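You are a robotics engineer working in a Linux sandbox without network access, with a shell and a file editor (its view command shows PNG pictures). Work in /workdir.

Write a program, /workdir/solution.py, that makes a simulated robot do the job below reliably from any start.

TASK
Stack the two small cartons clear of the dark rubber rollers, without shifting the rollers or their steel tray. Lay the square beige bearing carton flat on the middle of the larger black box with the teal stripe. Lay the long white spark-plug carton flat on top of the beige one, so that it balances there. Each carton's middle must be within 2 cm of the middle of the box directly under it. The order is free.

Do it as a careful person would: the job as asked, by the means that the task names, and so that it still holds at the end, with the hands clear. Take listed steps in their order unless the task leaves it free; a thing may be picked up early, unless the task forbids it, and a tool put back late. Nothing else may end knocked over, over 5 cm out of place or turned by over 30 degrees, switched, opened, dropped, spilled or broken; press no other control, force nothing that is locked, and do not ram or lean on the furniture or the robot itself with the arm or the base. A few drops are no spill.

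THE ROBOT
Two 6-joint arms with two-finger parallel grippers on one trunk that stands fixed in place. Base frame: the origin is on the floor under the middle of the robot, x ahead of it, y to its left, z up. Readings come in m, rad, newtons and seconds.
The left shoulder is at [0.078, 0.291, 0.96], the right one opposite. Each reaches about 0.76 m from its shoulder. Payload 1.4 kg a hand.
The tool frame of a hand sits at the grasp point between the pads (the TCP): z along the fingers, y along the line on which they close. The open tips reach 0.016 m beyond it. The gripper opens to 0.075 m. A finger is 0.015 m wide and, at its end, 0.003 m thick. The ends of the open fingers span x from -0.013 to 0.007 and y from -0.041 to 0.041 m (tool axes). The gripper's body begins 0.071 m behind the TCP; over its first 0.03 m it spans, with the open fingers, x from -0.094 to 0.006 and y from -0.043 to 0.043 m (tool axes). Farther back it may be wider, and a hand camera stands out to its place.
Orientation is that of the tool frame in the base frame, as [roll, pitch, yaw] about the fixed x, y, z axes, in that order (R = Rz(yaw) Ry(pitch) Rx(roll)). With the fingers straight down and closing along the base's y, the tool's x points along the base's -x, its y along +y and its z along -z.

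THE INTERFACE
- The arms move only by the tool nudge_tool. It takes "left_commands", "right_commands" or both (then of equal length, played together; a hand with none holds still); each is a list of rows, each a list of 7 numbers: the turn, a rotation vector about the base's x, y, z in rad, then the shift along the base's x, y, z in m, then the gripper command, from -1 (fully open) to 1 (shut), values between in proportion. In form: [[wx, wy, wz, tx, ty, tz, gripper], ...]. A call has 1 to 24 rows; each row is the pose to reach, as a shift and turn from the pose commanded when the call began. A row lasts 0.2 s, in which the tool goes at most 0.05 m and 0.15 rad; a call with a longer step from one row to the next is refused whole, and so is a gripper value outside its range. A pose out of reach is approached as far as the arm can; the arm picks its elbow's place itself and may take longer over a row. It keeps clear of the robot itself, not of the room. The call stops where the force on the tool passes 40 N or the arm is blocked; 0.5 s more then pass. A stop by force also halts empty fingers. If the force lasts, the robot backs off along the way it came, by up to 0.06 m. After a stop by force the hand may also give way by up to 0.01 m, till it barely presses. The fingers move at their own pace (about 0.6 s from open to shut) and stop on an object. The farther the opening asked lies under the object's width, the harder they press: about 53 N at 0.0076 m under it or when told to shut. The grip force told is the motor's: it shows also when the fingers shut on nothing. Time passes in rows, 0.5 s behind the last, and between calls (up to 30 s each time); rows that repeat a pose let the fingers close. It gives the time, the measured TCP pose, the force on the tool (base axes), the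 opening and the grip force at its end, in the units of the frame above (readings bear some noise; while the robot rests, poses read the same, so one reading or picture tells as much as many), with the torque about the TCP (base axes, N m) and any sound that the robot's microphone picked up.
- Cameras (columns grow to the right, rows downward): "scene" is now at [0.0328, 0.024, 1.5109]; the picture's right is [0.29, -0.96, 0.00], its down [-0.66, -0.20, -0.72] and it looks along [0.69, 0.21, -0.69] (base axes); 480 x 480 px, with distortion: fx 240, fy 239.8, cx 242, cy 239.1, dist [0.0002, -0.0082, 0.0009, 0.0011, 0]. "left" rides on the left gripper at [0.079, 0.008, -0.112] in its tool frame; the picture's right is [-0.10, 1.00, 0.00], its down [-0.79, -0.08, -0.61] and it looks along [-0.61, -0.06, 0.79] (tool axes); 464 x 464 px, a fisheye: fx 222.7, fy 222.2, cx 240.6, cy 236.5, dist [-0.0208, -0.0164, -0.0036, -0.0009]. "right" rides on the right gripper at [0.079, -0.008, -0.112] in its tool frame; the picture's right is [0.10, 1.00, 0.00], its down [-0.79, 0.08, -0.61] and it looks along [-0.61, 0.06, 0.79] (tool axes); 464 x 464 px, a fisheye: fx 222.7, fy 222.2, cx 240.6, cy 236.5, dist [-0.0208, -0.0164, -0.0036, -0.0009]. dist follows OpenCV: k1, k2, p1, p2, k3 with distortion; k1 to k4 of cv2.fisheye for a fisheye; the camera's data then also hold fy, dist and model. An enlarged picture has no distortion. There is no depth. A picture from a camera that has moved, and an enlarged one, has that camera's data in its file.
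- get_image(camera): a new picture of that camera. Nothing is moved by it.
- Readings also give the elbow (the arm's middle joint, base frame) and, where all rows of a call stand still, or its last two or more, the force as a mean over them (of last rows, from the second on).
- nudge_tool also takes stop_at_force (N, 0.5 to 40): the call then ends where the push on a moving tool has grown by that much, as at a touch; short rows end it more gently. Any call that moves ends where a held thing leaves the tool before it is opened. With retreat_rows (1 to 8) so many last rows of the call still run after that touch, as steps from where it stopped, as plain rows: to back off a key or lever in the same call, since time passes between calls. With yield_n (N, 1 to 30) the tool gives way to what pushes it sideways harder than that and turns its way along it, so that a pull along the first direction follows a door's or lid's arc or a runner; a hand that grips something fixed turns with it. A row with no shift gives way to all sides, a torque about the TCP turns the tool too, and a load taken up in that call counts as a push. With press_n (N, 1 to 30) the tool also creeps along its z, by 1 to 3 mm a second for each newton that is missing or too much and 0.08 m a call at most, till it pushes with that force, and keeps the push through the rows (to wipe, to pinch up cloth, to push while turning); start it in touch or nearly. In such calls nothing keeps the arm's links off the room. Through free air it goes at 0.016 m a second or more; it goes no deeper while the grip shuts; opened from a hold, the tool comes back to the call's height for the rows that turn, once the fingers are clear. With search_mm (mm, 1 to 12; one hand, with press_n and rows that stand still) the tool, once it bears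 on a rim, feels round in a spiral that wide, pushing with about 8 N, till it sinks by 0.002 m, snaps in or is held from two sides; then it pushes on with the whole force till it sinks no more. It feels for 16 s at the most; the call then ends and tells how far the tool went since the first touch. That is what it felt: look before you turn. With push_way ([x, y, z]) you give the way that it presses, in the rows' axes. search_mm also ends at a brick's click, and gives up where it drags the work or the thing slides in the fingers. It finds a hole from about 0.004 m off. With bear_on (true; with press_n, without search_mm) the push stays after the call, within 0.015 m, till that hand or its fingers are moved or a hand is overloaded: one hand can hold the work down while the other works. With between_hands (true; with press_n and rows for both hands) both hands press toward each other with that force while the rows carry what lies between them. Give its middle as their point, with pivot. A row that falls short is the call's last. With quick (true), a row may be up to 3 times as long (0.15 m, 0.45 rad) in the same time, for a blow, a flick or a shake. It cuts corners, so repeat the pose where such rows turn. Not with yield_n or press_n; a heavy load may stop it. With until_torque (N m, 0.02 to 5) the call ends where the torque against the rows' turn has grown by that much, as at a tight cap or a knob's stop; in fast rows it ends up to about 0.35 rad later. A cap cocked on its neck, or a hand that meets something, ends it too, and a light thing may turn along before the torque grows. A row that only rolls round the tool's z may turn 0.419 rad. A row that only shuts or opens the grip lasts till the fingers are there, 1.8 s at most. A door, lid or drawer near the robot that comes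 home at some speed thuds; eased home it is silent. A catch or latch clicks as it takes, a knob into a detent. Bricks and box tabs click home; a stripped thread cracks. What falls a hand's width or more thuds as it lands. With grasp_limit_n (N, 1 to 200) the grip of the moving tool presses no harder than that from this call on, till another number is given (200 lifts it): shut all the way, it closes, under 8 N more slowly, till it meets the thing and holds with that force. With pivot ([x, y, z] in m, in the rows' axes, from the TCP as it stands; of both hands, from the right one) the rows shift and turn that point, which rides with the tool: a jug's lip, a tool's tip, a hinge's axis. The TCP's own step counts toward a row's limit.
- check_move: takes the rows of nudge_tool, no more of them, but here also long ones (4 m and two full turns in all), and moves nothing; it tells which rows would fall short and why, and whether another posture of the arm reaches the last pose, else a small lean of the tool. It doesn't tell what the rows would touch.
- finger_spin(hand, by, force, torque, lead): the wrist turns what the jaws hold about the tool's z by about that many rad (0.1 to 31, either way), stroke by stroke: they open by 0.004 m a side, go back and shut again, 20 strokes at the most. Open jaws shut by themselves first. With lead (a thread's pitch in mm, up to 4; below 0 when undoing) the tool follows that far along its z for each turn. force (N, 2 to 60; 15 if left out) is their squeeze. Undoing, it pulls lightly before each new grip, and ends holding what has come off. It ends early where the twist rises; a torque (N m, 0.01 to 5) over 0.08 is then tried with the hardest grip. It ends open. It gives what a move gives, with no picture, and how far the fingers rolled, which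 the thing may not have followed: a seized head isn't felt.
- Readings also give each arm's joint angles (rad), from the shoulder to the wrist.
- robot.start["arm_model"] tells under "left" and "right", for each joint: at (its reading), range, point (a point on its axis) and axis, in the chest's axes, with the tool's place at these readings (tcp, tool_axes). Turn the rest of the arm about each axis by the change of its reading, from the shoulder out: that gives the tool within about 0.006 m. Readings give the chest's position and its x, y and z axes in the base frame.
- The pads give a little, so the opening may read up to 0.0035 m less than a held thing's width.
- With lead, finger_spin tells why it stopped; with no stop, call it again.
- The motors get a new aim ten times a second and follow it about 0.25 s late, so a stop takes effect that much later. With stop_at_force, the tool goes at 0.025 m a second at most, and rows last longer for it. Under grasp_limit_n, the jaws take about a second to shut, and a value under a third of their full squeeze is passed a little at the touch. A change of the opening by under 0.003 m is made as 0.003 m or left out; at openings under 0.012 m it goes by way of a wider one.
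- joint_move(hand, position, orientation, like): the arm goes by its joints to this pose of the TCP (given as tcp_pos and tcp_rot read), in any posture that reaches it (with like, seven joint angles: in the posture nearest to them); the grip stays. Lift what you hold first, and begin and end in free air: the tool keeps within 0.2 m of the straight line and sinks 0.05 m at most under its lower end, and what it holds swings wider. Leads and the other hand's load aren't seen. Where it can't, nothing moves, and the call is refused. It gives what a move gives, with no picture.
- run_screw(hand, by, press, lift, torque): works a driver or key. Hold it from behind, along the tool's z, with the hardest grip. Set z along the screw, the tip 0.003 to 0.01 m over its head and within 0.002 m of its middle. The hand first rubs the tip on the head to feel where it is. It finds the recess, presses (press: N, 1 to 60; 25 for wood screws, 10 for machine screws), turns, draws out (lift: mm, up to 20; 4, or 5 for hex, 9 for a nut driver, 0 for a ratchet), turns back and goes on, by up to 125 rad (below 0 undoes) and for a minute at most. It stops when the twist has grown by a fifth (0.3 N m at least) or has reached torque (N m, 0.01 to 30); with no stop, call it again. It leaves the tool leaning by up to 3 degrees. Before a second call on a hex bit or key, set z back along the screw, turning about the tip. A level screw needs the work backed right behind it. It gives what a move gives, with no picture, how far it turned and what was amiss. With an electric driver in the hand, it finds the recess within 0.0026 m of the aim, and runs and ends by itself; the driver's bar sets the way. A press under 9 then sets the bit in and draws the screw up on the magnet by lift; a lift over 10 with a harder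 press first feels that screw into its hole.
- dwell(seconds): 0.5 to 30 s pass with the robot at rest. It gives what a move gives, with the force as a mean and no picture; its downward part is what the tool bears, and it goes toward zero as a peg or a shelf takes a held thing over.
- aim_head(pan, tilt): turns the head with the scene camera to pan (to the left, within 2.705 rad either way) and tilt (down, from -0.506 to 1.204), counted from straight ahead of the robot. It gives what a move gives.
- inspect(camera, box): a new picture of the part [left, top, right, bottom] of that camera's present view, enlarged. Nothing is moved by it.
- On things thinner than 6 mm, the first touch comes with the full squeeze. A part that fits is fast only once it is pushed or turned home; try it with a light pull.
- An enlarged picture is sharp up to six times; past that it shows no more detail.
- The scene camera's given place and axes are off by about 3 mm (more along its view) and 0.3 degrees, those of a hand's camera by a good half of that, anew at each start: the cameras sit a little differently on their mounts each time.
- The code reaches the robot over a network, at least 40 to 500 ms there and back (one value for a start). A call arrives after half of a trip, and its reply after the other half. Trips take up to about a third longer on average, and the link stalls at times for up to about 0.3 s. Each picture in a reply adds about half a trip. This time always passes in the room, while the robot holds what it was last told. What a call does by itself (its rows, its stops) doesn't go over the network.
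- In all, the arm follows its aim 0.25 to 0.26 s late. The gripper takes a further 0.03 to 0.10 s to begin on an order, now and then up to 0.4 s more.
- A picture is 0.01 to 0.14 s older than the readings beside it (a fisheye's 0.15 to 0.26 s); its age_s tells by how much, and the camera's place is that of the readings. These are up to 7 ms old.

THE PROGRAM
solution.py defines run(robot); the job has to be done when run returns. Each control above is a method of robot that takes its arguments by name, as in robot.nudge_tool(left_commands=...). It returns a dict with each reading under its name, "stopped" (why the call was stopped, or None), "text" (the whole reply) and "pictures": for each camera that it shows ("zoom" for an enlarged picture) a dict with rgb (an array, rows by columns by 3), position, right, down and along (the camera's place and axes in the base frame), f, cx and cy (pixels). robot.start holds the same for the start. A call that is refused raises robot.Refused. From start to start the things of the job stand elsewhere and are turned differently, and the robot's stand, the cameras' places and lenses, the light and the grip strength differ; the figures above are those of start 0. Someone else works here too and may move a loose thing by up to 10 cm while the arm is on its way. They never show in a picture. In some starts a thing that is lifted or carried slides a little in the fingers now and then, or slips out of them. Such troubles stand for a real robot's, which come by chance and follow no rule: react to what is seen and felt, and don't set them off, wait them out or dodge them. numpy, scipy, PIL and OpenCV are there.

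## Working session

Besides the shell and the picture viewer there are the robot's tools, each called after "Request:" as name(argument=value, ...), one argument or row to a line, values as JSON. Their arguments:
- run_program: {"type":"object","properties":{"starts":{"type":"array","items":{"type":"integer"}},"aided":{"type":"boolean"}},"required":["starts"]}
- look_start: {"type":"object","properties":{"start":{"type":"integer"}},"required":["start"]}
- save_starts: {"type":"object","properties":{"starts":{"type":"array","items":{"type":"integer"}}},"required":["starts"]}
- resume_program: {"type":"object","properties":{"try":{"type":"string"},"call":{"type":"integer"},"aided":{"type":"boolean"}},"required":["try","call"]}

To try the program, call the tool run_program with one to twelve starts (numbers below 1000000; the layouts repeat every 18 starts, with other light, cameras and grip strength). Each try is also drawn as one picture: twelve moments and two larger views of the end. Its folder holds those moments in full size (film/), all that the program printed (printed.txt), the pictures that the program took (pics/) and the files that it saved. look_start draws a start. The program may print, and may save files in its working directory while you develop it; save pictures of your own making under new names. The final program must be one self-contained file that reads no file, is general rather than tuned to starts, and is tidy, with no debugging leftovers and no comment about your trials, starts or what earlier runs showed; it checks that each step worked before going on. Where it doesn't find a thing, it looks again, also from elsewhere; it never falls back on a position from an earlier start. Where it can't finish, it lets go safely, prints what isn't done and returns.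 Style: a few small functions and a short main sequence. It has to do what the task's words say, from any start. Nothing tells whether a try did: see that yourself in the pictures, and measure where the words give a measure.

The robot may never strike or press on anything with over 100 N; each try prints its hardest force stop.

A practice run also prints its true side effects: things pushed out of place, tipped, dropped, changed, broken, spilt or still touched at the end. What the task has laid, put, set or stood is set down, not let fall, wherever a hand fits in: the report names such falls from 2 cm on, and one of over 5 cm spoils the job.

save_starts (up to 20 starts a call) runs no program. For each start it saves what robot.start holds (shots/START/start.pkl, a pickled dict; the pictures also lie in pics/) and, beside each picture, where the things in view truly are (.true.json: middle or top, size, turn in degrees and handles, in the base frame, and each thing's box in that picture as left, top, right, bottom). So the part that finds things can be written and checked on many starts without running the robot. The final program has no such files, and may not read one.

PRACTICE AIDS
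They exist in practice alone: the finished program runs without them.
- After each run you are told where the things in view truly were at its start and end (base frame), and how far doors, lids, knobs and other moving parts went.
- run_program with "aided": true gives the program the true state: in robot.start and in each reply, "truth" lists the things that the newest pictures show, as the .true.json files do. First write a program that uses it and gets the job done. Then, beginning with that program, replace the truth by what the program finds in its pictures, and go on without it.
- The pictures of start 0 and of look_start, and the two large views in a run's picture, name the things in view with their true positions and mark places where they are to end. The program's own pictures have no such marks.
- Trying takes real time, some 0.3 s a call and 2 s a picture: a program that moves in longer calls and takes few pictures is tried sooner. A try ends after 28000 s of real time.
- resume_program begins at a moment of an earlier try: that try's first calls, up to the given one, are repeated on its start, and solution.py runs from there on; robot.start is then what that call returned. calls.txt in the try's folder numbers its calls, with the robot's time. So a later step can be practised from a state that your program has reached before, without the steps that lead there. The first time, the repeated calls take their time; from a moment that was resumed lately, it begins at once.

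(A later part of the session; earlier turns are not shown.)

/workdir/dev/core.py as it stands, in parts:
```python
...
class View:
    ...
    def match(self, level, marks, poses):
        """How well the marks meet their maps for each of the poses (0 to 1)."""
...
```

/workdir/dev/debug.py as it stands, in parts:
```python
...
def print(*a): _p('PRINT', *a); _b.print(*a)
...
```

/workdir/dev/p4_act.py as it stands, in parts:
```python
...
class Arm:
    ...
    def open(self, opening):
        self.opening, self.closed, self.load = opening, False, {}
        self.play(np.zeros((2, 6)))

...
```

```bash
cd /workdir; cat dev/p2_find.py
```

```text
# ---------------------------------------------------------------- finding

ON_LEVEL = (0.008, 0.008, 0, 0, 0, 0.15)  # spreads for fit: a box that stands on a known level
ALONG_SIGHT = (0.007, 0.007, 0.025, 0.15, 0.15, 0.15)  # a loose carton, in the camera's axes
TURNS = {"press": (0, 1), "tray": (-45, 46), "black": (0, 360), "beige": (0, 90), "white": (0, 180)}  # degrees
FOUND = {"press": 0.45, "tray": 0.42, "black": 0.42, "beige": 0.44, "white": 0.56, "covered": 0.37, "tumbled": 0.4}
FLAT_BONUS = 0.12  # a carton is taken to lie flat unless a leaning one matches better by this much


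def best_fit(views, name, guesses, spread, boxes=()):
    """The best fit of a box from several first guesses, as (pose, match)."""
    found = []
    for place in guesses:
        frame = pose(place[:3, 3])
        if spread is ALONG_SIGHT:
            frame[:3, :3] = views[0].axes
        move, match = fit(views, {name: place}, frame, spread, boxes)
        found.append((move @ place, match))
    return max(found, key=lambda one: one[1])


def scan(views, name, places, shifts, count):
    """Try each of the poses with each of the shifts; gives the few that meet the pictures best."""
    grid = pose(shifts)
    scores = np.array([sum(view.match(0, marks_of(view, name, place), grid) for view in views) for place in places])
    return [grid[scores[i].argmax()] @ places[i] for i in np.argsort(-scores.max(1))[:count]]


def turned(name, middle):
    return [pose(middle, (0, 0, turn * DEG)) for turn in range(*TURNS[name], 15)]


def find(view, name, middle, reach=(0.18, 0.3), boxes=()):
    """Search the table round the middle for a box that lies about flat; gives its pose and match."""
    height = TABLE_TOP + (0.04 if name in CARTONS else SIZE[name][2] / 2)
    xs, ys = (np.arange(0.06 - r, r, 0.12) + m for m, r in zip(middle, reach))
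    places = [place for spot in product(xs, ys, [height]) for place in turned(name, spot)]
    guesses = scan([view], name, places, 0.008 * np.array(list(product(range(-7, 8), range(-7, 8), [0]))), 5)
    return best_fit([view], name, guesses, ALONG_SIGHT if name in CARTONS else ON_LEVEL, boxes)


def find_tumbled(views, name, middle, boxes):
    """Search several views for a carton that lies anyhow, near where the first view shows the middle."""
    places = pose(middle, Rotation.from_quat(RNG.normal(size=(400, 4))).as_rotvec())
    ways = np.array([*views[0].axes.T[:2], unit(middle - views[0].eye)])
    shifts = 0.006 * np.array(list(product(range(-3, 4), range(-3, 4), range(-6, 7)))) @ ways
    place, match = best_fit(views, name, scan(views, name, places, shifts, 10), ALONG_SIGHT, boxes)
    return upright(name, place), match


def settle(views, world, name, place, match, boxes):
    """Pictures tell distance badly, so slide a carton along the line of sight till it rests on something.

    It is taken to lie flat where that fits the pictures about as well.
    """
    sight, around, half = unit(place[:3, 3] - views[0].eye), solids(world, [name]), SIZE[name][2] / 2
    slides = np.linspace(-1, 1, 81) * (0.04 if len(views) == 1 else 0.005)
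    places = pose(np.outer(slides, sight)) @ place
    gaps = distance(apply(places, skin(name)), around).min(1)
    options = [(places[np.argmin(abs(gaps) + 0.05 * abs(slides))], match - FLAT_BONUS / len(views))]
    roller_bed = (world["tray"] @ pose(ROLLERS[1]), (0.12, 0.107, 2 * ROLLER_RADIUS))
    supports = [(*box, 0) for box in (roller_bed, *boxes_of(world, [name]))]
    for support, size, _ in supports:
        slide = (support[2, 3] + size[2] / 2 + half - place[2, 3]) / sight[2]
        flat = levelled(place, place[:3, 3] + slide * sight)
        if abs(slide) < 0.07 and abs(distance(flat[:3, 3], supports) - half) < 0.002:
            options.append(best_fit(views, name, [flat], ON_LEVEL, boxes))
    return max(options, key=lambda option: option[1])[0]


def stack_in(view, black, loose):
    """The cartons as a stack on the black box, if that fits the view about as well as the white's loose fit; or {}."""
    stack = {}
    for name, rise, least in (("white", 0.054, max(loose - FLAT_BONUS, FOUND["white"])), ("beige", 0.03, FOUND["covered"])):
        guesses = turned(name, black[:3, 3] + (0, 0, rise))
        stack[name], match = best_fit([view], name, guesses, ON_LEVEL, boxes_of(stack))
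        if match < least:
            return {}
    return stack


def work_middle(press):
    """The middle of the table's front part, where the work lies."""
    return np.r_[press[:2, 3] + TABLE[:2] - (0.08, 0), TABLE_TOP]


def read_table(view, world):
    """Look in a view for the things that the world still lacks, and put those that are found into it."""
    seen, fits = {}, {}
    for name in ("white", "beige", "black", "tray"):
        if name not in world:
            boxes = boxes_of(seen, ["black"])
            fits[name] = (*find(view, name, work_middle(world["press"]), boxes=boxes), boxes)
            if fits[name][1] > FOUND[name]:
                seen[name] = fits[name][0]
    world.update({name: seen[name] for name in seen if name not in CARTONS})
    if "tray" in world and "black" in world:
        if "white" in fits and "beige" in fits:
            world.update(stack_in(view, world["black"], fits["white"][1]))
        for name in CARTONS:
            if name in seen and name not in world:
                world[name] = upright(name, settle([view], world, name, *fits[name]))


def pixel_box(view, middle, radius):
    u, v = view.project(middle)
    half = min(view.camera["f"] * radius / norm(middle - view.eye), u, v, view.width - u, view.height - v)
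    return [round(float(side)) for side in (u - half, v - half, u + half, v + half)]
```

```bash
cd /workdir; cat dev/p3_plan.py
```

```text
# ---------------------------------------------------------------- planning

SHOULDER = {"left": (0.06, 0.3, 0.96), "right": (0.06, -0.3, 0.96)}
UPPER_ARM, FOREARM = 0.264, 0.252
WRIST = (-0.044, 0, -0.166)  # in the tool frame
# Balls (x, y, z, radius) in the tool frame that fill a finger (y from its pad) and the rest of the hand.
FINGER = np.array([(x, r, z, r) for z, r, back in (
    (0.014, 0.002, -0.008), (0.005, 0.003, -0.012), (-0.005, 0.004, -0.018), (-0.015, 0.005, -0.025),
    (-0.027, 0.007, -0.035), (-0.04, 0.009, -0.05), (-0.06, 0.012, -0.08)) for x in (0.007 - r, back)])
HAND = np.array([(x, y, -0.085, 0.024) for x in (-0.015, -0.072) for y in (-0.025, 0.025)] + [
    (0.05, 0, -0.125, 0.012), (-0.044, 0, -0.13, 0.035), (-0.044, 0, -0.18, 0.045), (-0.11, 0, -0.17, 0.035)])
CAMERA = {"left": (0.088, 0.008, -0.124, 0.016), "right": (0.088, -0.008, -0.124, 0.016)}
WIDEST = 0.075
OPENING = {"beige": WIDEST, "white": 0.056}
TIP_DEPTH = 0.0055  # how far the fingertips reach down past a carton's middle
# Grasps to choose from: the pads' yaw and roll against the carton's sides and the fingers' tilt (degrees),
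# the shift along the carton, how much shallower than TIP_DEPTH, and the share of the usual gap beside it.
PLAIN = ((0, -6, 6, -11, 11), (0,), range(0, 76, 3), (0, -0.007), (0,), (1,))
CRAMPED = ((0, -10, 10), range(-45, 46, 15), range(-12, 97, 6), 0.014 * np.arange(-2, 3), (0, 0.006), (0.7, 0.5, 0.3))

# place is the tool's pose; held is the carton's pose in the tool frame once the pads have squared it up.
Grasp = namedtuple("Grasp", "cost place opening held")
Plan = namedtuple("Plan", "arm name grasp base spot landing")


def tool(place, heading, tilt):
    """Tool pose with level pads, its fingers leaning from straight down by tilt toward the heading."""
    return pose(place, (0, 0, heading)) @ pose(turn=(0, np.pi - tilt, 0))


def raised(tools, height):
    """Tool pose(s) on the way up from a grasp, along the pads: higher and a little nearer to the robot."""
    back = unit(np.cross((0, 0, 1), tools[..., :3, 1]))
    return pose(height * (0.35 * back + np.cross(tools[..., :3, 1], back))) @ tools


def posture(arm, tools):
    """For each tool pose: the reach left over, the wrist's sideways bend and roll, and points along the forearm."""
    tools, up = tools @ inv(arm.error), np.array([0, 0, 1])
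    centre = apply(tools, np.array([WRIST]))[:, 0] - SHOULDER[arm.side]
    out = unit(centre * (1, 1, 0))
    across = np.cross(up, out)
    bend = (tools[:, :3, 2] * across).sum(1)
    link = unit(tools[:, :3, 2] - bend[:, None] * across)
    roll = np.arccos((np.cross(across, link) * tools[:, :3, 0]).sum(1).clip(-1, 1))
    wrist = centre - 0.074 * link - 0.02 * out
    span = norm(wrist, axis=1)
    fold = np.arccos(((UPPER_ARM ** 2 + span ** 2 - FOREARM ** 2) / (2 * UPPER_ARM * span)).clip(-1, 1))
    rise = (np.arcsin(wrist[:, 2] / span) + fold)[:, None]
    elbow = UPPER_ARM * (np.cos(rise) * out + np.sin(rise) * up)
    forearm = np.linspace(elbow, wrist, 6, axis=1) + (0.02 * out + SHOULDER[arm.side])[:, None]
    return UPPER_ARM + FOREARM - span, abs(np.arcsin(bend)), roll, forearm


def room(arm, tools, opening, obstacles):
    """For each tool pose, the gap that the fingers keep from the solids, and that of the rest of the arm."""
    finger = FINGER + np.outer(opening, (0, 0.5, 0, 0))[:, None]
    fingers, hand = np.hstack([finger, finger * (1, -1, 1, 1)]), np.vstack([HAND, CAMERA[arm.side]])
    gaps = [(distance(apply(tools, balls[..., :3]), obstacles) - balls[..., 3]).min(1) for balls in (fingers, hand)]
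    return gaps[0], np.minimum(gaps[1], distance(posture(arm, tools)[3], obstacles).min(1) - 0.04)


def strain(arm, tools, opening, obstacles, care):
    """How awkward it is to come down to each tool pose; infinite where the margins (times care) are not kept."""
    spare, bend, roll, _ = posture(arm, tools)
    cost = ramp(spare, 0.03, 0.005) + 0.6 * bend ** 2 + 0.3 * roll ** 2
    cost[(spare < 0.003 + 0.004 * care) | (bend > 1.2) | (roll > 1.85)] = np.inf
    for height in (0, 0.03, 0.07):
        left = np.isfinite(cost)
        if left.any():
            fingers, rest = room(arm, raised(tools[left], height), np.broadcast_to(opening, cost.shape)[left], obstacles)
            tight = (fingers < 0.002 * care - 0.001) | (rest < 0.004 + 0.006 * care)
            cost[left] += np.where(tight, np.inf, ramp(fingers, 0.004, 0) + 2 * ramp(rest, 0.03, 0.005) ** 2)
    return cost


def grasps(arm, world, name, choices, care=1):
    """The Grasps by which an arm can take a carton by two sides, best first."""
    half, sides = SIZE[name] / 2, range(0, 360, 90 if name == "beige" else 180)
    side, yaw, roll, tilt, along, shallow, share = np.array(list(product(sides, *choices))).T
    sin, cos = np.sin(tilt * DEG), np.cos(tilt * DEG)
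    square = pose(np.c_[along - 0.007 * sin, 0 * sin, 0.016 * cos + 0.007 * sin + shallow - TIP_DEPTH],
                  np.outer(np.pi - tilt * DEG, (0, 1, 0)))
    tools = world[name] @ pose(turn=np.outer(side + yaw, (0, 0, DEG))) @ pose(turn=np.outer(roll, (DEG, 0, 0))) @ square
    across = 2 * (half[1] * np.cos(roll * DEG) + half[2] * abs(np.sin(roll * DEG)))
    opening = np.minimum(across + share * (OPENING[name] - 2 * half[1]), WIDEST)
    cost = (yaw / 10) ** 2 + abs(roll) / 20 + ((tilt - 35) / 50) ** 2 + 50 * abs(along) + 120 * shallow + 3 * (1 - share)
    firm = (abs(along) < half[0] - 0.012) & ((abs(roll) <= 15) | (shallow == 0) & (name == "white"))
    cost[~firm] = np.inf
    cost[firm] += strain(arm, tools[firm], opening[firm], solids(world, [name]), care)
    return [Grasp(cost[i], tools[i], opening[i], inv(square[i])) for i in np.argsort(cost) if np.isfinite(cost[i])]


def landings(name, held, spot):
    """Tool poses that set a held carton on a spot, flat or one edge first, with the cost of that lean."""
    askew = np.arctan2(-held[1, 2], held[1, 1])
    rolls = np.linspace(0, askew, 4) if abs(askew) > 8 * DEG else [0]
    turn, tip, roll = np.array(list(product(np.arange(0, 360, 10) * DEG, np.arange(-10, 11, 5) * DEG, rolls))).T
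    flat = pose(spot + (0, 0, SIZE[name][2] / 2), np.outer(turn, (0, 0, 1)))
    cartons = flat @ pose(turn=np.outer(tip, (0, 1, 0))) @ pose(turn=np.outer(roll, (1, 0, 0)))
    points = apply(cartons, skin(name))
    cartons[:, :3, 3] += (apply(flat, skin(name)) - points)[range(len(flat)), points[..., 2].argmin(1)]
    return cartons @ inv(held), 1.2 * (tip / (10 * DEG)) ** 2 + 3 * abs(roll)


def best_landing(arm, world, name, held, spot, care, near=None):
    """The best way to set a held carton on a spot, as (cost, tool pose); near: a pose to keep to if it can."""
    tools, cost = landings(name, held, spot)
    if near is not None:
        cost = cost + 10 * norm(tools[:, :3, 1] - near[:3, 1], axis=1)
    cost = cost + strain(arm, tools, OPENING[name], solids(world, [name]), care)
    return cost.min(), tools[cost.argmin()]


def best_transfer(arms, world, name, base, spot, choices, care=1):
    """The best Plan to bring a carton to a spot in one go; None if there is none."""
    best, limit = None, np.inf
    for arm in arms:
        tried = []
        for grasp in grasps(arm, world, name, choices, care):
            if grasp.cost < limit and len(tried) < 40 and not any(np.allclose(grasp.held, held) for held in tried):
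                tried.append(grasp.held)
                cost, landing = best_landing(arm, world, name, grasp.held, spot, care)
                if grasp.cost + cost < limit:
                    best, limit = Plan(arm, name, grasp, base, spot, landing), grasp.cost + cost
    return best


def free_spots(world, name):
    """Places on the table with room for a carton, those that suit both arms first."""
    radius = norm(SIZE[name][:2]) / 2
    ranges = (np.arange(radius + 0.01 - half, half - radius, 0.02) for half in SIZE["table"][:2] / 2)
    spots = top_of(world, "table") + np.array(list(product(*ranges, [0])))
    gaps = distance(spots + (0, 0, 0.01), solids(world, [name, "table"])) - radius
    farthest = np.max([norm((spots - shoulder)[:, :2], axis=1) for shoulder in SHOULDER.values()], 0)
    return [spots[i] for i in np.argsort(farthest - 2 * gaps.clip(0, 0.04)) if gaps[i] > 0.015]


def set_aside(arms, world, name, goal, choices):
    """A Plan that brings a carton to a place on the table from which it can go on to its goal; or None."""
    able = [arm for arm in arms if grasps(arm, world, name, choices)]
    for spot in free_spots(world, name)[:40]:
        plan = best_transfer(able, world, name, "table", spot, choices)
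        if plan:
            after = levelled(plan.landing @ plan.grasp.held, spot + (0, 0, SIZE[name][2] / 2))
            if best_transfer(arms, {**world, name: after}, name, BASE[name], goal, PLAIN):
                return plan
    return None


def white_in_the_way(arms, world):
    """Whether the white carton lies on the beige one or on the black box, or keeps the hands from the beige one."""
    gaps = [norm((world["white"] - world[other])[:2, 3]) for other in ("beige", "black")]
    if world["white"][2, 3] > TABLE_TOP + 0.03 and (gaps[0] < 0.05 or gaps[1] < 0.09):
        return True
    cleared = {name: place for name, place in world.items() if name != "white"}
    for choices, things in product((PLAIN, CRAMPED), (world, cleared)):
        if any(grasps(arm, things, "beige", choices) for arm in arms):
            return things is cleared
    return False


def next_step(arms, world):
    """The Plan for what is to be moved next."""
    based = rests_on(world, "beige", 0.012)
    name = "white" if based or white_in_the_way(arms, world) else "beige"
    direct = based or name == "beige"
    goal = top_of(world, BASE[name]) if direct else top_of(world, "black") + (0, 0, SIZE["beige"][2])
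    for choices in (PLAIN, CRAMPED):
        plan = direct and best_transfer(arms, world, name, BASE[name], goal, choices)
        plan = plan or set_aside(arms, world, name, goal, choices)
        if plan:
            return plan
    raise Trouble(f"no hand can get at the {name} carton")
```

```bash
cd /workdir; cat dev/p4_act.py
```

```text
# ---------------------------------------------------------------- acting

PARK = {"left": tool((0.20, 0.27, 1.0), 0, 0), "right": tool((0.22, -0.33, 1.0), 0, 0)}
READY = {"left": tool((0.33, 0.13, 1.0), -0.25, 0.5), "right": tool((0.33, -0.17, 1.0), 0.25, 0.5)}
SAFE_HEIGHT = TABLE_TOP + 0.16
CARRY_GAP = 0.015
GRIP_FORCE, TOUCH_FORCE = 12, 4
WIDE, NARROW = (0.010, 0.06), (0.005, 0.025)  # how far a hand may be off (shift, turn): at first, and once measured
SIGHTED = {"all": 0.3, "one": 0.42, "close": 0.33, "held": 0.4}  # least matches in a hand's view
ATTEMPTS = 12


class Arm:
    """One arm. Its true tool pose is the read one times an error, which the hand camera keeps measuring."""

    def __init__(self, robot, side):
        self.robot, self.side, self.reply = robot, side, robot.start
        self.error, self.opening, self.closed, self.load = np.eye(4), WIDEST, False, {}

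    def reading(self):
        turn = Rotation.from_euler("xyz", self.reply[f"{self.side}_tcp_rot"]).as_rotvec()
        return pose(self.reply[f"{self.side}_tcp_pos"], turn)

    def place(self):
        return self.reading() @ self.error

    def width(self):
        return self.reply[f"{self.side}_width"]

    def holds(self, name):
        return self.closed and SIZE[name][1] - 0.005 < self.width() < norm(SIZE[name][1:]) + 0.003

    def play(self, steps, **options):
        """Run rows of turns and shifts; gives why they were stopped, if they were."""
        grip = 1.0 if self.closed else 1 - 2 * float(self.opening) / WIDEST
        rows = [[*map(float, step), grip] for step in steps]
        self.reply = self.robot.nudge_tool(**{f"{self.side}_commands": rows}, **options)
        return self.reply["stopped"]

    def move(self, goal, pace=0.012, tries=1, within=0.002):
        """Go straight to a pose. The joints stick, so a small correction backs off first and comes down again."""
        for _ in range(tries):
            shift, turn = difference(self.reading(), goal @ inv(self.error))
            if norm(shift) < within and norm(turn) < 8 * within:
                return
            count = min(int(max(norm(shift) / pace, norm(turn) / 0.09)) + 1, 23)
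            steps = np.outer([*np.linspace(0, 1, count + 1)[1:], 1], np.r_[turn, shift])
            if count == 1 and norm(shift) < 0.008:
                steps = steps[0] + np.outer((1, 1, 0.5, 0, 0), np.r_[0, 0, 0, difference(goal, raised(goal, 0.016))[0]])
            if self.play(steps):
                raise Trouble(f"the {self.side} arm was {self.reply['stopped']}")

    def sink(self, depth):
        """Go down slowly, by that much at most, until the load bears on something."""
        self.play(np.outer(np.linspace(0, depth, 13)[1:], (0, 0, 0, 0, 0, -1)), stop_at_force=TOUCH_FORCE)

    def open(self, opening):
        self.opening, self.closed, self.load = opening, False, {}
        self.play(np.zeros((2, 6)))

    def shut(self):
        self.closed = True
        self.play(np.zeros((4, 6)), grasp_limit_n=GRIP_FORCE)

    def look(self):
        """The hand camera's view, in the tool's frame."""
        return View(self.robot.get_image(camera=self.side)["pictures"][self.side], inv(self.reading()))

    def locate(self, view, world, names, spread, least):
        """Correct the hand's error by where it sees the named things; tells whether they were there."""
        seen = {name: inv(self.place()) @ place for name, place in world.items()}
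        fingers = [(pose((-0.04, y * (self.width() / 2 + 0.0125), -0.03)), (0.095, 0.025, 0.09)) for y in (-1, 1)]
        move, match = fit([view], seen, np.eye(4), np.repeat(spread, 3), fingers + boxes_of(self.load), names)
        if match > SIGHTED[least]:
            self.error = self.error @ inv(move)
        return match > SIGHTED[least]

    def park(self):
        """Take the hand out of the head's view. What it still holds is first lowered on to whatever is below."""
        if any(map(self.holds, self.load)):
            self.sink(0.12)
        if self.closed:
            self.open(self.opening)
        if self.place()[0, 3] > READY[self.side][0, 3]:
            self.move(raised(self.place(), max(SAFE_HEIGHT - self.place()[2, 3], 0.0)), 0.025)
            self.move(READY[self.side], 0.035)
        if norm(difference(self.reading(), PARK[self.side])[0]) > 0.03:
            self.move(PARK[self.side] @ self.error, 0.035)


def head_survey(robot, pan, tilt):
    """What the head camera finds on the table, and its view."""
    robot.aim_head(pan=pan, tilt=tilt)
    view = View(robot.get_image(camera="scene")["pictures"]["scene"])
    press, match = find(view, "press", (0.8, 0), (0.3, 0.42))
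    if match < FOUND["press"]:
        return {}, view
    view = View(robot.inspect(camera="scene", box=pixel_box(view, work_middle(press), 0.34))["pictures"]["zoom"])
    press = find(view, "press", press[:2, 3], (0.06, 0.06))[0]
    world = {"press": press, "table": pose(press[:3, 3] + TABLE)}
    read_table(view, world)
    return world, view


def hand_views(arms, world, spot):
    """Views of a spot from each hand, in the base frame."""
    views, middle = [], work_middle(world["press"])
    x, y = middle[:2] + (spot - middle)[:2].clip((-0.1, -0.15), (0.02, 0.15))
    for arm, side in zip(arms, (1, -1)):
        arm.move(READY[arm.side], 0.035)
        arm.move(tool((x - 0.07, y + 0.04 * side, SAFE_HEIGHT), -0.25 * side, 28 * DEG), 0.035)
        view = arm.look()
        if arm.locate(view, world, [name for name in world if name not in CARTONS], WIDE, "all"):
            views.append(View(view.camera, arm.place() @ inv(arm.reading())))
        arm.park()
    return views


def examine(arms, head, world, name):
    """The pose of a carton that may lie anyhow, from the head's view and the hands' together."""
    middle, boxes = work_middle(world["press"]), boxes_of(world, [name])
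    hint = world[name] if name in world else find(head, name, middle, boxes=boxes)[0]
    views = [head, *hand_views(arms, world, hint[:3, 3])]
    for first in range(len(views)):
        if first:
            hint = find(views[first], name, middle, boxes=boxes)[0]
        place, match = find_tumbled(views[first:] + views[:first], name, hint[:3, 3], boxes)
        if match > FOUND["tumbled"] and len(views) > 1:
            return settle(views, world, name, place, match, boxes)
    raise Trouble(f"the {name} carton is not to be seen")


def survey(robot, arms, disturbed):
    """Where everything is. The hands help to look for what the head does not find and what may have tumbled."""
    world, head = {}, None
    for pan, tilt in ((0, 0.88), (0.2, 0.8), (-0.2, 0.95)):
        if len(world) < len(SIZE):
            world, head = max((world, head), head_survey(robot, pan, tilt), key=lambda found: len(found[0]))
    if world and not {"tray", "black"} <= set(world):
        for view in hand_views(arms, world, work_middle(world["press"])):
            read_table(view, world)
    if not {"tray", "black"} <= set(world):
        raise Trouble("the tray or the black box is not to be seen")
    for name in CARTONS:
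        if name not in world or disturbed and not rests_on(world, name, 0.012):
            world[name] = examine(arms, head, world, name)
    return world


def approach(arm, world, name, grasp):
    """Come down to a grasp in steps, steering by the hand camera."""
    for height, within in ((0.055, (0.02, 0.02, 0.02)), (0.025, (0.005, 0.002, 0.005)), (0, (0.003, 0.0015, 0.003))):
        goal = raised(grasp.place, height)
        for _ in range(4):
            arm.move(goal, tries=4)
            if not arm.locate(arm.look(), world, [name], NARROW, "one" if height else "close"):
                raise Trouble(f"the {name} carton is not where it was")
            if (abs((inv(goal) @ arm.place())[:3, 3]) < within).all():
                break


def pick(plan, world):
    """Take a carton out of the world into the hand."""
    arm, name = plan.arm, plan.name
    above = raised(plan.grasp.place, 0.1)
    above[2, 3], arm.opening = max(above[2, 3], SAFE_HEIGHT), plan.grasp.opening
    arm.move(READY[arm.side], 0.035)
    arm.move(above, 0.03)
    view = arm.look()
    if not (arm.locate(view, world, list(world), WIDE, "all") and arm.locate(view, world, [name], NARROW, "one")):
        raise Trouble(f"the {name} carton is not where it was")
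    plans = (best_transfer([arm], world, name, plan.base, plan.spot, choices, 0.5) for choices in (PLAIN, CRAMPED))
    plan = next(filter(None, plans), None)
    if plan is None:
        raise Trouble(f"the {arm.side} arm has no room for the {name} carton")
    arm.opening = plan.grasp.opening
    approach(arm, world, name, plan.grasp)
    arm.shut()
    if not arm.holds(name):
        raise Trouble(f"the fingers missed the {name} carton")
    lay_at, arm.load = inv(arm.place()) @ world.pop(name), {name: plan.grasp.held}
    if arm.width() > SIZE[name][1] + 0.004:  # held by its edges, as it lay
        arm.load[name] = min(lay_at @ alike(name), key=lambda held: norm(held - plan.grasp.held))


def check_hold(arm, view, name):
    """Make sure that the carton is still in the hand, and measure how it has slid there."""
    if not arm.holds(name):
        raise Trouble(f"the {name} carton is no longer in the hand")
    roll = 0.03 + 12 * max(arm.width() - SIZE[name][1], 0)
    move, match = fit([view], arm.load, arm.load[name], (0.006, 0.0015, 0.006, roll, 0.15, 0.03))
    if match > SIGHTED["held"]:
        arm.load[name] = move @ arm.load[name]


def watch(arm, world, name, base=None):
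    """Take a look on the way: at the carton in the hand, at the table and, if one is named, at the base."""
    view = arm.look()
    check_hold(arm, view, name)
    arm.locate(view, world, list(world), NARROW, "all")
    if base in BASE.values() and not arm.locate(view, world, [base], NARROW, "one"):
        raise Trouble(f"the {base} box is not where it was")


def least_lift(arm, world, name, path):
    """How far a path has to be raised for the hand and its load to pass clear of everything."""
    obstacles, options = solids(world), []
    for height in np.arange(0.016, 0.12, 0.005):
        tools = raised(path, height)
        load = apply(tools @ arm.load[name], skin(name))
        gap = min(np.min(room(arm, tools, arm.width(), obstacles)), distance(load, obstacles).min())
        options.append((min(gap, CARRY_GAP), -height))
    return -max(options)[1]


def carry(arm, world, name, landing):
    """Bring the carton over its landing in short stages, each as low as is safe."""
    stages, height = between(arm.place(), landing, 0.055), 0
    for here, there in zip(stages, stages[1:]):
        before, height = height, least_lift(arm, world, name, between(here, there, 0.01))
        if height > before:
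            arm.move(raised(here, height), tries=3, within=0.004)
        watch(arm, world, name)
        arm.move(raised(there, height), tries=2, within=0.005)


def lay(arm, world, name, base, spot):
    """Set the held carton down on a spot of a box or of the table, and take the hand away."""
    def landing_for(care, near=None):
        cost, landing = best_landing(arm, world, name, arm.load[name], spot, care, near)
        if np.isinf(cost):
            raise Trouble(f"the {arm.side} arm has no room to lay the {name} carton")
        return landing

    landing = landing_for(0.5)
    carry(arm, world, name, landing)
    for height in (0.016, 0.006):
        watch(arm, world, name, base)
        landing = landing_for(0, landing)
        arm.move(pose((0, 0, height)) @ landing, tries=2, within=0.003)
    arm.sink(0.02)
    arm.open(OPENING[name])
    arm.move(raised(arm.place(), 0.05))


def spare_spot(arm, world, name, base):
    """Where the held carton can be put down on the table, well away from a base that may have moved."""
    for spot in free_spots(world, name):
        clear = base == "table" or norm(spot - world[base][:3, 3]) > 0.22
        if clear and np.isfinite(best_landing(arm, world, name, arm.load[name], spot, 0.8)[0]):
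            return spot
    raise Trouble(f"there is no place to put the {name} carton down")


def transfer(plan, world):
    """Carry out a Plan. If the carton cannot be laid as planned, it is put on the table."""
    pick(plan, world)
    try:
        lay(plan.arm, world, plan.name, plan.base, plan.spot)
    except Trouble:
        if plan.arm.holds(plan.name):
            lay(plan.arm, world, plan.name, "table", spare_spot(plan.arm, world, plan.name, plan.base))
        raise


def run(robot):
    arms, undone, disturbed = [Arm(robot, "left"), Arm(robot, "right")], CARTONS, False
    for attempt in range(ATTEMPTS + 1):
        try:
            for arm in arms:
                arm.park()
            world = survey(robot, arms, disturbed)
            undone = [name for name in CARTONS if not rests_on(world, name, 0.015)]
            if not undone or attempt == ATTEMPTS:
                break
            transfer(next_step(arms, world), world)
        except (Trouble, robot.Refused) as trouble:
            disturbed = True
            print(f"Looking again: {trouble}.")
    for name in undone:
        print(f"Not done: the {name} carton does not lie on the middle of the {BASE[name]} box.")
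    if not undone:
        print("Both cartons are stacked on the black box.")
```

```bash
cd /workdir; cat dev/debug.py; cat dev/tr.sh; cat dev/summ.py; cat dev/show.py; cat dev/t_drift.py; ls runs | tail -30
```

```text
# ======================================================= DEBUG WRAPPER (not in the final program)
import pickle as _pk, sys as _sys, traceback as _tb
np.set_printoptions(precision=1, suppress=True, linewidth=200)
_LOG, _VIEWS, _OUT = [], [], []
def _p(*a): _OUT.append(' '.join(str(x) for x in a))
_fit, _run, _settle = fit, run, settle
def _idx(view):
    if not any(v is view.camera for v in _VIEWS): _VIEWS.append(view.camera)
    return [i for i, v in enumerate(_VIEWS) if v is view.camera][0]
def _ori(P): return Rotation.from_matrix(P[:3, :3]).as_euler('ZYX', degrees=True)
def fit(views, things, frame, spread, boxes=(), names=None):
    move, match = _fit(views, things, frame, spread, boxes, names)
    every, things, view = dict(things), {n: things[n] for n in names or things}, views[0]
    idx = _idx(view)
    who = _sys._getframe(1).f_code.co_name
    if who == 'best_fit': who = _sys._getframe(2).f_code.co_name
    if who in ('stack_in', 'find_tumbled'): who = 'find'
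    _LOG.append(dict(kind='fit', who=who, view=idx, eye=view.eye, axes=view.axes, things=dict(things), frame=frame, spread=spread, boxes=list(boxes), move=move, match=match, every=every))
    if who != 'find':
        m = inv(frame) @ move @ frame
        _p(f'    v{idx} {who} {"+".join(things) if len(things)==1 else "all"} {match:.2f} d', m[:3, 3] * 1000, Rotation.from_matrix(m[:3, :3]).as_rotvec() / DEG)
    return move, match
_tumbled = find_tumbled
def find_tumbled(views, name, middle, boxes):
    place, match = _tumbled(views, name, middle, boxes)
    for v in views: _LOG.append(dict(kind='find', view=_idx(v), eye=v.eye, axes=v.axes, things={name: place}, move=np.eye(4), match=match, who='tumbled'))
    _LOG.append(dict(kind='tumbled', views=[(_idx(v), v.eye, v.axes) for v in views], name=name, middle=middle, boxes=boxes, place=place, match=match))
    _p(f'    TUMBLED v{[_idx(v) for v in views]} {name} {match:.2f}', place[:3, 3] * 1000, _ori(place))
    return place, match
_find = find
def find(view, name, *a, **k):
    place, match = _find(view, name, *a, **k)
    _LOG.append(dict(kind='find', view=len(_VIEWS) - 1, eye=view.eye, axes=view.axes, things={name: place}, move=np.eye(4), match=match, who='found'))
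    _p(f'    v{len(_VIEWS)-1} find {name} {match:.2f}', place[:3, 3] * 1000, Rotation.from_matrix(place[:3, :3]).as_euler('ZYX', degrees=True))
    return place, match
_stack = stack_in
def stack_in(view, black, loose):
    n = len(_LOG); r = _stack(view, black, loose)
    _p('    stack', bool(r), *[f"{k} {max([e['match'] for e in _LOG[n:] if k in e['things']], default=0):.2f}" for k in CARTONS], f'loose {loose:.2f}')
    return r
_survey = survey
def survey(*a):
    w = _survey(*a)
    _LOG.append(dict(kind='world', world=dict(w)))
    _p('WORLD', *[f'{n} {w[n][:3, 3] * 1000} {_ori(w[n]).round() if n in CARTONS else ""}' for n in w if n not in ('table', 'press')])
    return w
_next = next_step
def next_step(arms, world):
    s = _next(arms, world)
    _p('STEP', (s.arm.side, s.name, s.spot * 1000), s.base, f'cost {s.grasp.cost:.1f} open {s.grasp.opening*1000:.0f} rel', _ori(inv(world[s.name]) @ s.grasp.place @ s.grasp.held), *[f'{a.side} err {a.error[:3,3]*1000} {Rotation.from_matrix(a.error[:3, :3]).as_rotvec() / DEG}' for a in arms])
    return s
_move = Arm.move
def _mv(self, goal, *a, **k):
    n = self.robot.n
    try: _move(self, goal, *a, **k)
    finally:
        s, t = difference(goal, self.place())
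        _p(f'  {self.reply["clock"]:.0f}s #{self.robot.n} {self.side[0]} {_sys._getframe(1).f_code.co_name} to', goal[:3, 3] * 1000, f'hd {np.degrees(np.arctan2(-goal[0,1],goal[1,1])):.0f} tl {np.degrees(np.arccos(-goal[2,2])):.0f} x{self.robot.n-n} off', s * 1000, f'{norm(t)/DEG:.1f} w {self.width()*1000:.1f} F', np.array(self.reply[self.side + '_force']))
Arm.move = _mv
class _Spy:
    def __init__(self, robot): self.robot, self.start, self.Refused, self.n = robot, robot.start, robot.Refused, 0
    def __getattr__(self, name):
        def call(**k):
            r = getattr(self.robot, name)(**k); self.n += 1
            _LOG.append(dict(kind='call', name=name, args=k, n=self.n, reply={a: b for a, b in r.items() if a != 'pictures'}))
            if r.get('stopped'): _p('  STOPPED', r['stopped'])
            if 'stop_at_force' in k:
                h = [x for x in k if 'commands' in x][0].split('_')[0]; _p('  sink', (np.array(r[h + '_tcp_pos']) - self.last[h + '_tcp_pos']) * 1000, 'F', np.array(self.last[h + '_force']), np.array(r[h + '_force']))
            if 'clock' in r: self.last = r
            for line in r['text'].split('\n'):
                if 'sound' in line or 'heard' in line: _p('  ', line)
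            if 'grasp_limit_n' in k:
                h = [x for x in k if 'commands' in x][0].split('_')[0]; _p('  shut', r[h + '_width'], r[h + '_grasp_force'])
            if r.get('truth') and name == 'get_image' and (k['camera'] != 'scene' or True):
                _p('      truth', *[f'{t["name"][:5]} {np.array(t["centre"])*1000} {t["yaw"]:.0f}/{t["tilt"]}' for t in r['truth'] if t['name'][:5] in ('beari', 'spark', 'brake')])
            return r
        return call
# injected drops: the fingers open for a moment in a random stage of a carry
_DROP = {}
_carry, _play = carry, Arm.play
def carry(arm, world, name, landing):
    if _DROP['left'].get(name, 0) > 0 and landing[2, 3] > .835:
        _DROP['left'][name] -= 1
        _DROP['at'] = _DROP['rng'].uniform(0.02, _DROP_UPTO) * norm((landing - arm.place())[:2, 3]); _DROP['from'] = arm.reading()[:3, 3]
    _carry(arm, world, name, landing)
    _DROP.pop('at', None)
def _pl(self, steps, **options):
    if 'at' in _DROP and self.load:
        gone = norm((self.reading()[:3, 3] + np.asarray(steps)[:, 3:] - _DROP['from'])[:, :2], axis=1)
        if gone.max() > _DROP['at']:
            k = int(np.argmax(gone > _DROP.pop('at'))); steps = [*steps, steps[-1], steps[-1], steps[-1], steps[-1]]
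            rows = [[*map(float, s), 1 - 2 * min(self.width() + .014, .075) / .075 if k <= i < k + 3 else 1.0] for i, s in enumerate(steps)]
            _p('  INJECTED DROP row', k)
            self.reply = self.robot.nudge_tool(**{f"{self.side}_commands": rows})
            return self.reply['stopped']
    return _play(self, steps, **options)
Arm.play = _pl
import builtins as _b
def print(*a): _p('PRINT', *a); _b.print(*a)
def run(robot):
    _DROP.update(left=dict(_DROPS), rng=np.random.default_rng(int(abs(robot.start['pictures']['scene']['position'][0]) * 1e7) + _SALT))
    try: _run(_Spy(robot))
    except Exception: _p(_tb.format_exc()); raise
    finally:
        open('trace.txt', 'w').write('\n'.join(_OUT) + '\n')
        _pk.dump((_LOG, _VIEWS), open('log.pkl', 'wb'))
#!/bin/bash
# tr.sh rundir from to : condensed trace
grep -v ' find \| settle \| park to' $1/trace.txt | sed -n "${2:-1},${3:-999}p" | sed 's/  */ /g; s/\[ /[/g; s/\. / /g; s/\.\]/]/g; s/stopped in row//; s/the commanded pose is now the measured one//' | cut -c1-200
"""summ.py runprefix : one line per run from log.pkl"""
import pickle,glob,sys,numpy as np,re
for d in sorted(glob.glob(f'/workdir/runs/{sys.argv[1]}_*')):
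    LOG,V=pickle.load(open(d+'/log.pkl','rb')); T=open(d+'/trace.txt').read()
    first,last={},{}
    for e in LOG:
        if e['kind']=='call':
            for t in e['reply'].get('truth') or []:
                k=t['name'][:5]
                if k=='handl':
                    ks=[q for q in first if q.startswith('handl') and abs(first[q][1]-t['centre'][1])<.015]; k=ks[0] if ks else f'handl{len(first)}'
                first.setdefault(k,np.array(t['centre'])); last[k]=np.array(t['centre'])
    mv={k:round(1000*np.linalg.norm(last[k]-first[k])) for k in first if k[:5] in('handl','steel','brake')}
    steps=re.findall(r"STEP \('(.)\w+', '(..)\w+'.*?\) (..)",T)
    print(d.split('_')[-1],' '.join(f'{a}:{b}>{c}' for a,b,c in steps),'| moved',{k:v for k,v in mv.items() if v>1},'| slips',T.count('STOPPED stopped in row') and len(re.findall(r'STOPPED.*left the tool',T)))
"""show.py rundir view_idx... : overlays of the last fit per name in those views -> /tmp/m.png"""
import sys
from viz import *
import core
def render(d,ids,size=400,cols=4,crop=True):
    LOG,V=pickle.load(open(d+'/log.pkl','rb')); ims=[]
    for i in ids or range(len(V)):
        c=dict(V[i]); im=cv2.resize((255*(c['rgb']/255)**.75).astype(np.uint8),None,fx=2,fy=2); txt=[]
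        for e in LOG:
            if e.get('view')==i and e['who']!='find':
                c.update(position=e['eye'],right=e['axes'][:,0],down=e['axes'][:,1],along=e['axes'][:,2])
                col=(0,255,255) if len(e['things'])>1 else (255,0,0)
                for n,P in e['things'].items(): draw(im,c,e['move']@P,core.SIZE[n],col,2)
                txt.append(f"{'all' if len(e['things'])>1 else n[:2]}{e['match']:.2f}")
        if crop and c.get('model')=='fisheye': im=im[:680,130:810].copy()
        cv2.putText(im,f'v{i} '+' '.join(txt),(5,im.shape[0]-10),0,im.shape[0]/900,(255,255,0),2); ims.append(im)
    return ims
if __name__=='__main__':
    ims=render(sys.argv[1],[int(a) for a in sys.argv[2:]])
    cols=min(4,len(ims)); mont(ims,'/tmp/m.png',cols,360 if len(ims)>3 else 480)
"""replay the looks of each pick: sum of pitch changes by single fits; and the all-fit's opinion at each look"""
import pickle,glob,sys
from core import *
np.set_printoptions(precision=1,suppress=True,linewidth=200)
for d in sys.argv[1:]:
    LOG,V=pickle.load(open(d+'/log.pkl','rb')); acc=np.zeros(3); line=''
    for e in LOG:
        if e['kind']=='call' and 'grasp_limit_n' in e['args']: break
        if e['kind']=='fit' and e['who']=='locate' and len(e['things'])==1:
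            acc+=Rotation.from_matrix(e['move'][:3,:3]).as_rotvec()/DEG
            v=View(V[e['view']]); v.eye,v.axes=e['eye'],e['axes']
            seen={n:e['move']@P for n,P in e['every'].items()}
            m,q=fit([v],seen,np.eye(4),np.repeat((.008,.05),3),e['boxes'])
            line+=f" | {acc[1]:.1f} all {q:.2f} {acc+Rotation.from_matrix(m[:3,:3]).as_rotvec()/DEG}"
    print(d.split('/')[-1],line)
009_start13
009_start4
009_start47
009_start5
009_start60
009_start7
009_start8
009_start9
010_start1001
010_start11
010_start14
010_start15
010_start16
010_start17
010_start2002
010_start3003
010_start40004
010_start50005
010_start6
010_start600006
011_start2002
011_start3
012_start0
012_start1
012_start11
012_start13
012_start2
012_start2002
012_start600006
012_start8
```

```bash
cd /workdir; python3 dev/summ.py 012; cat dev/t_plan.py; cat dev/t_drop.py; nproc
```

```text
start0 l:be>bl l:wh>be l:wh>be | moved {} | slips 0
start1 l:be>bl l:wh>be l:wh>be | moved {} | slips 0
start11 r:be>bl r:wh>be l:wh>be | moved {} | slips 0
start13 l:be>bl l:wh>be l:wh>be | moved {} | slips 0
start2 r:be>bl l:be>bl l:wh>be l:wh>be | moved {} | slips 1
start2002 l:be>bl l:wh>be l:wh>be l:wh>be | moved {} | slips 1
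start600006 l:be>bl l:wh>be l:wh>be | moved {} | slips 0
start8 l:be>bl | moved {'handl4': 28, 'handl5': 28, 'steel': 29, 'handl7': 31} | slips 0
import sys,time
from core import *
from drops import LAY
np.set_printoptions(precision=3,suppress=True,linewidth=200)
class A:
    def __init__(s,side): s.side=side; s.error=np.eye(4)
def solve(W,verbose=True):
    arms=[A('left'),A('right')]; W=dict(W); out=[]
    for k in range(6):
        if all(rests_on(W,n,.012) for n in CARTONS): return out
        try: p=next_step(arms,W)
        except Trouble as t: return out+['STUCK']
        T=p.grasp.place
        out.append(f"{p.arm.side[0]}:{p.name[:2]}>{p.base[:2]}({p.grasp.cost:.1f},hd{np.degrees(np.arctan2(-T[0,1],T[1,1])):.0f},tl{np.degrees(np.arccos(-T[2,2])):.0f},ro{np.degrees(np.arcsin(T[2,1])):.0f},op{p.grasp.opening*1000:.0f})")
        W[p.name]=levelled(p.landing@p.grasp.held,p.spot+[0,0,SIZE[p.name][2]/2])
    return out+['LOOP']
if __name__=='__main__':
    for i in range(18):
        t=time.time(); print(i,*solve(LAY[i]),f'{time.time()-t:.1f}s')
import pickle,sys,time
from core import *
from drops import kind
from t_plan import solve
from collections import Counter,defaultdict
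D=[o for o in pickle.load(open('drops.pkl','rb')) if o['name']==sys.argv[1]][::int(sys.argv[2])]
res=defaultdict(Counter); T=[]
for o in D:
    w=dict(o['world'])
    for c in CARTONS: w[c]=upright(c,w[c])
    t=time.time(); r=solve(w); T.append(time.time()-t)
    res[kind(o)]['STUCK' if r and r[-1] in('STUCK','LOOP') else len(r)]+=1
    if len(sys.argv)>3 and sys.argv[3] in kind(o): print(o['s'],kind(o),*r)
for k,v in res.items(): print(k,dict(v))
print('time',np.mean(T),max(T))
2
```

```bash
cd /workdir/dev; cat > t_res.py <<'E'
import pickle,glob,sys,re,numpy as np
np.set_printoptions(precision=1,suppress=True,linewidth=200)
rows=[]
for d in sorted(glob.glob('/workdir/runs/012_*')):
    LOG,V=pickle.load(open(d+'/log.pkl','rb'))
    calls={e['n']:e for e in LOG if e['kind']=='call'}
    for line in open(d+'/trace.txt'):
        m=re.match(r'\s+\d+s #(\d+) (.) (\w+) to .* x(\d+) off \[(.*?)\]',line)
        if m and int(m[4])>0:
            n,k=int(m[1]),int(m[4])
            res=[np.linalg.norm([v for kk,v in calls[i]['args'].items() if 'commands' in kk][0][-1][3:6])*1000 for i in range(n-k+1,n+1)]
            res.append(np.linalg.norm([float(x) for x in m[5].split()]))
            rows.append((d[-8:],m[3],res))
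for who in ('approach','carry','lay','pick'):
    R=[r for r in rows if r[1]==who and 'start8' not in r[0]]
    for k in (1,2,3,4):
        x=np.array([r[2][k] for r in R if len(r[2])>k])
        if len(x): print(who,k,len(x),np.percentile(x,[50,90,99,100]))
for r in rows:
    if 'start8' in r[0] and r[1]=='approach': print(np.array(r[2]))
E
python3 t_res.py; for d in ../runs/012_*; do grep -B0 -A1 'approach to' $d/trace.txt | grep locate | awk '{printf "%s ", $4}'; echo; done; ./tr.sh ../runs/012_start8 1 40
```

```text
approach 1 80 [ 3.8  8.1 19.1 20.9]
approach 2 68 [2.8 5.6 7.2 8.7]
approach 3 46 [2.3 4.6 7.1 7.4]
approach 4 24 [3.  4.9 7.3 7.8]
carry 1 96 [ 6.  18.9 21.4 22. ]
carry 2 52 [ 3.1 12.6 20.5 21.6]
carry 3 12 [13.7 21.5 21.8 21.9]
lay 1 42 [ 4.8 10.4 15.6 16.6]
lay 2 16 [2.5 5.8 7.5 7.8]
pick 1 46 [ 5.9  8.4 14.7 17.5]
[63.7  3.4  1.1]
[32.5  3.4  3.5  0.6]
[10.2  3.3  3.7  1.3]
[6.1 2.  4.1 1.4]
[22.7 20.2 19.5 19.1 17.2]
[32.5 38.5 45.3 52.5]








 truth beari [643 -22 842] 0/20 brake [528 124 820] -15/0 spark [537 -40 850] 0/0
 stack False beige 0.00 white 0.37 loose 0.85
WORLD black [525.5 120.8 820 ] tray [567.9 -41.5 812.5] beige [637 -25.7 845.7] [-91 -1 -22] white [533.6 -43.1 850 ] [180 0 0]
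STEP ('left', 'beige', array([525.5, 120.8, 840 ])) black cost 1.9 open 75 rel [84 0 0] left err [0 0 0] [0 0 0] right err [0 0 0] [0 0 0]
 11s #6 l pick to [330 130 1000] hd -14 tl 29 x1 off [-4.6 4.7 -2.3] 1.1 w 75.0 F [-3.1 3 -2.5]
 14s #7 l pick to [598.8 -14.8 960 ] hd -7 tl 53 x1 off [-0.8 -2.4 6.1] 1.1 w 75.0 F [-7 4.9 -1.9]
 truth beari [643 -22 842] 0/20 brake [528 124 820] -15/0 spark [537 -40 850] 0/0
 v2 locate all 0.54 d [-4.3 3.9 1.6] [2.8 -0.1 0.2]
 v2 locate beige 0.68 d [2.4 -2.5 4.1] [-1.3 -0.9 0.5]
 19s #10 l approach to [614.1 -19.3 908.1] hd -7 tl 53 x2 off [0.3 0.9 0.6] 0.4 w 75.0 F [-2.9 1.7 -0.1]
 truth beari [643 -22 842] 0/20 brake [528 124 820] -15/0 spark [537 -40 850] 0/0
 v3 locate beige 0.64 d [-1.8 5.1 1.1] [0.3 -0.3 -0.2]
 24s #14 l approach to [624.3 -22.3 878.1] hd -7 tl 53 x3 off [-0.3 0.4 -0.3] 0.3 w 75.0 F [-5.3 2.1 1.4]
 truth beari [643 -22 842] 0/20 brake [528 124 820] -15/0 spark [537 -40 850] 0/0
 v4 locate beige 0.62 d [-5.4 2.3 8.1] [-0.6 -3.6 0.5]
 28s #18 l approach to [624.3 -22.3 878.1] hd -7 tl 53 x3 off [-0.3 1.2 0.3] 0.3 w 75.0 F [-7 5 0.5]
 truth beari [643 -22 842] 0/20 brake [528 124 820] -15/0 spark [537 -40 850] 0/0
 v5 locate beige 0.70 d [-3.2 -0.4 4.4] [-0.4 -2 0.5]
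 34s #22 l approach to [624.3 -22.3 878.1] hd -7 tl 53 x3 off [-1.1 0.1 -0.8] 0.2 w 75.0 F [-5.4 3.1 1.7]
 truth beari [643 -22 842] 0/20 brake [528 124 820] -15/0 spark [537 -40 850] 0/0
 v6 locate beige 0.70 d [2 -1.8 -4.4] [0.2 -2.8 0.4]
 39s #27 l approach to [632.9 -24.8 853.2] hd -7 tl 53 x4 off [4 -4.8 16 ] 2.2 w 75.0 F [-3.3 1.7 15.4]
 truth beari [686 -16 822] 0/29 brake [528 124 820] -15/0 spark [538 -41 850] 0/0
 v7 locate beige 0.39 d [5.1 8.7 15.8] [-0.7 -2.7 0.6]
 STOPPED  3 (left hand): the arm was blocked (hand on something outside); 
 43s #31 l approach to [632.9 -24.8 853.2] hd -7 tl 53 x3 off [15.4 -12.5 48.6] 6.7 w 75.0 F [-12.4 7.3 2.3]
PRINT Looking again: the left arm was  3 (left hand): the arm was blocked (hand on something outside); .
 truth beari [703 -21 826] 3/38 brake [528 124 820] -15/0 spark [565 -47 850] 0/0
 stack False beige 0.00 white 0.37 loose 0.86
 58s #38 l hand_views to [330 130 1000] hd -14 tl 29 x1 off [-1.4 0.1 4 ] 0.7 w 75.0 F [-0.9 1.3 1.1]
 60s #39 l hand_views to [564.5 14.5 960 ] hd -14 tl 28 x1 off [-1.8 -0.9 2.5] 0.8 w 75.0 F [-13.3 7.5 -4.1]
 truth beari [703 -21 826] 3/38 brake [528 124 820] -15/0 spark [565 -47 850] 0/0
 v10 locate all 0.50 d [-2.9 -6.7 -26.8] [2.4 11.8 -2.2]
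 69s #44 r hand_views to [330 -170 1000] hd 14 tl 29 x1 off [-4 -1.9 1.8] 0.4 w 75.0 F [-2 -1.6 -1.5]
 72s #45 r hand_views to [564.5 -65.5 960 ] hd 14 tl 28 x1 off [1.6 1.4 6 ] 1.9 w 75.0 F [-5.4 -2.5 -1.5]
 truth beari [703 -21 826] 3/38 brake [528 124 820] -15/0 spark [565 -47 850] 0/0
 v11 locate all 0.46 d [-22.8 3 -6.5] [-2.4 -3.8 -0.7]
 TUMBLED v[9, 10, 11] beige 0.65 [696.4 -24.7 825.7] [0.8 44 0.9]
 86s #50 l hand_views to [330 130 1000] hd -14 tl 29 x1 off [-4.7 1.7 -2.3] 0.9 w 75.0 F [-1.5 2.8 -3.1]
 89s #51 l hand_views to [491.2 -10.5 960 ] hd -14 tl 28 x1 off [4.4 1 5.9] 1.3 w 75.0 F [-8.7 7 -3.4]
```

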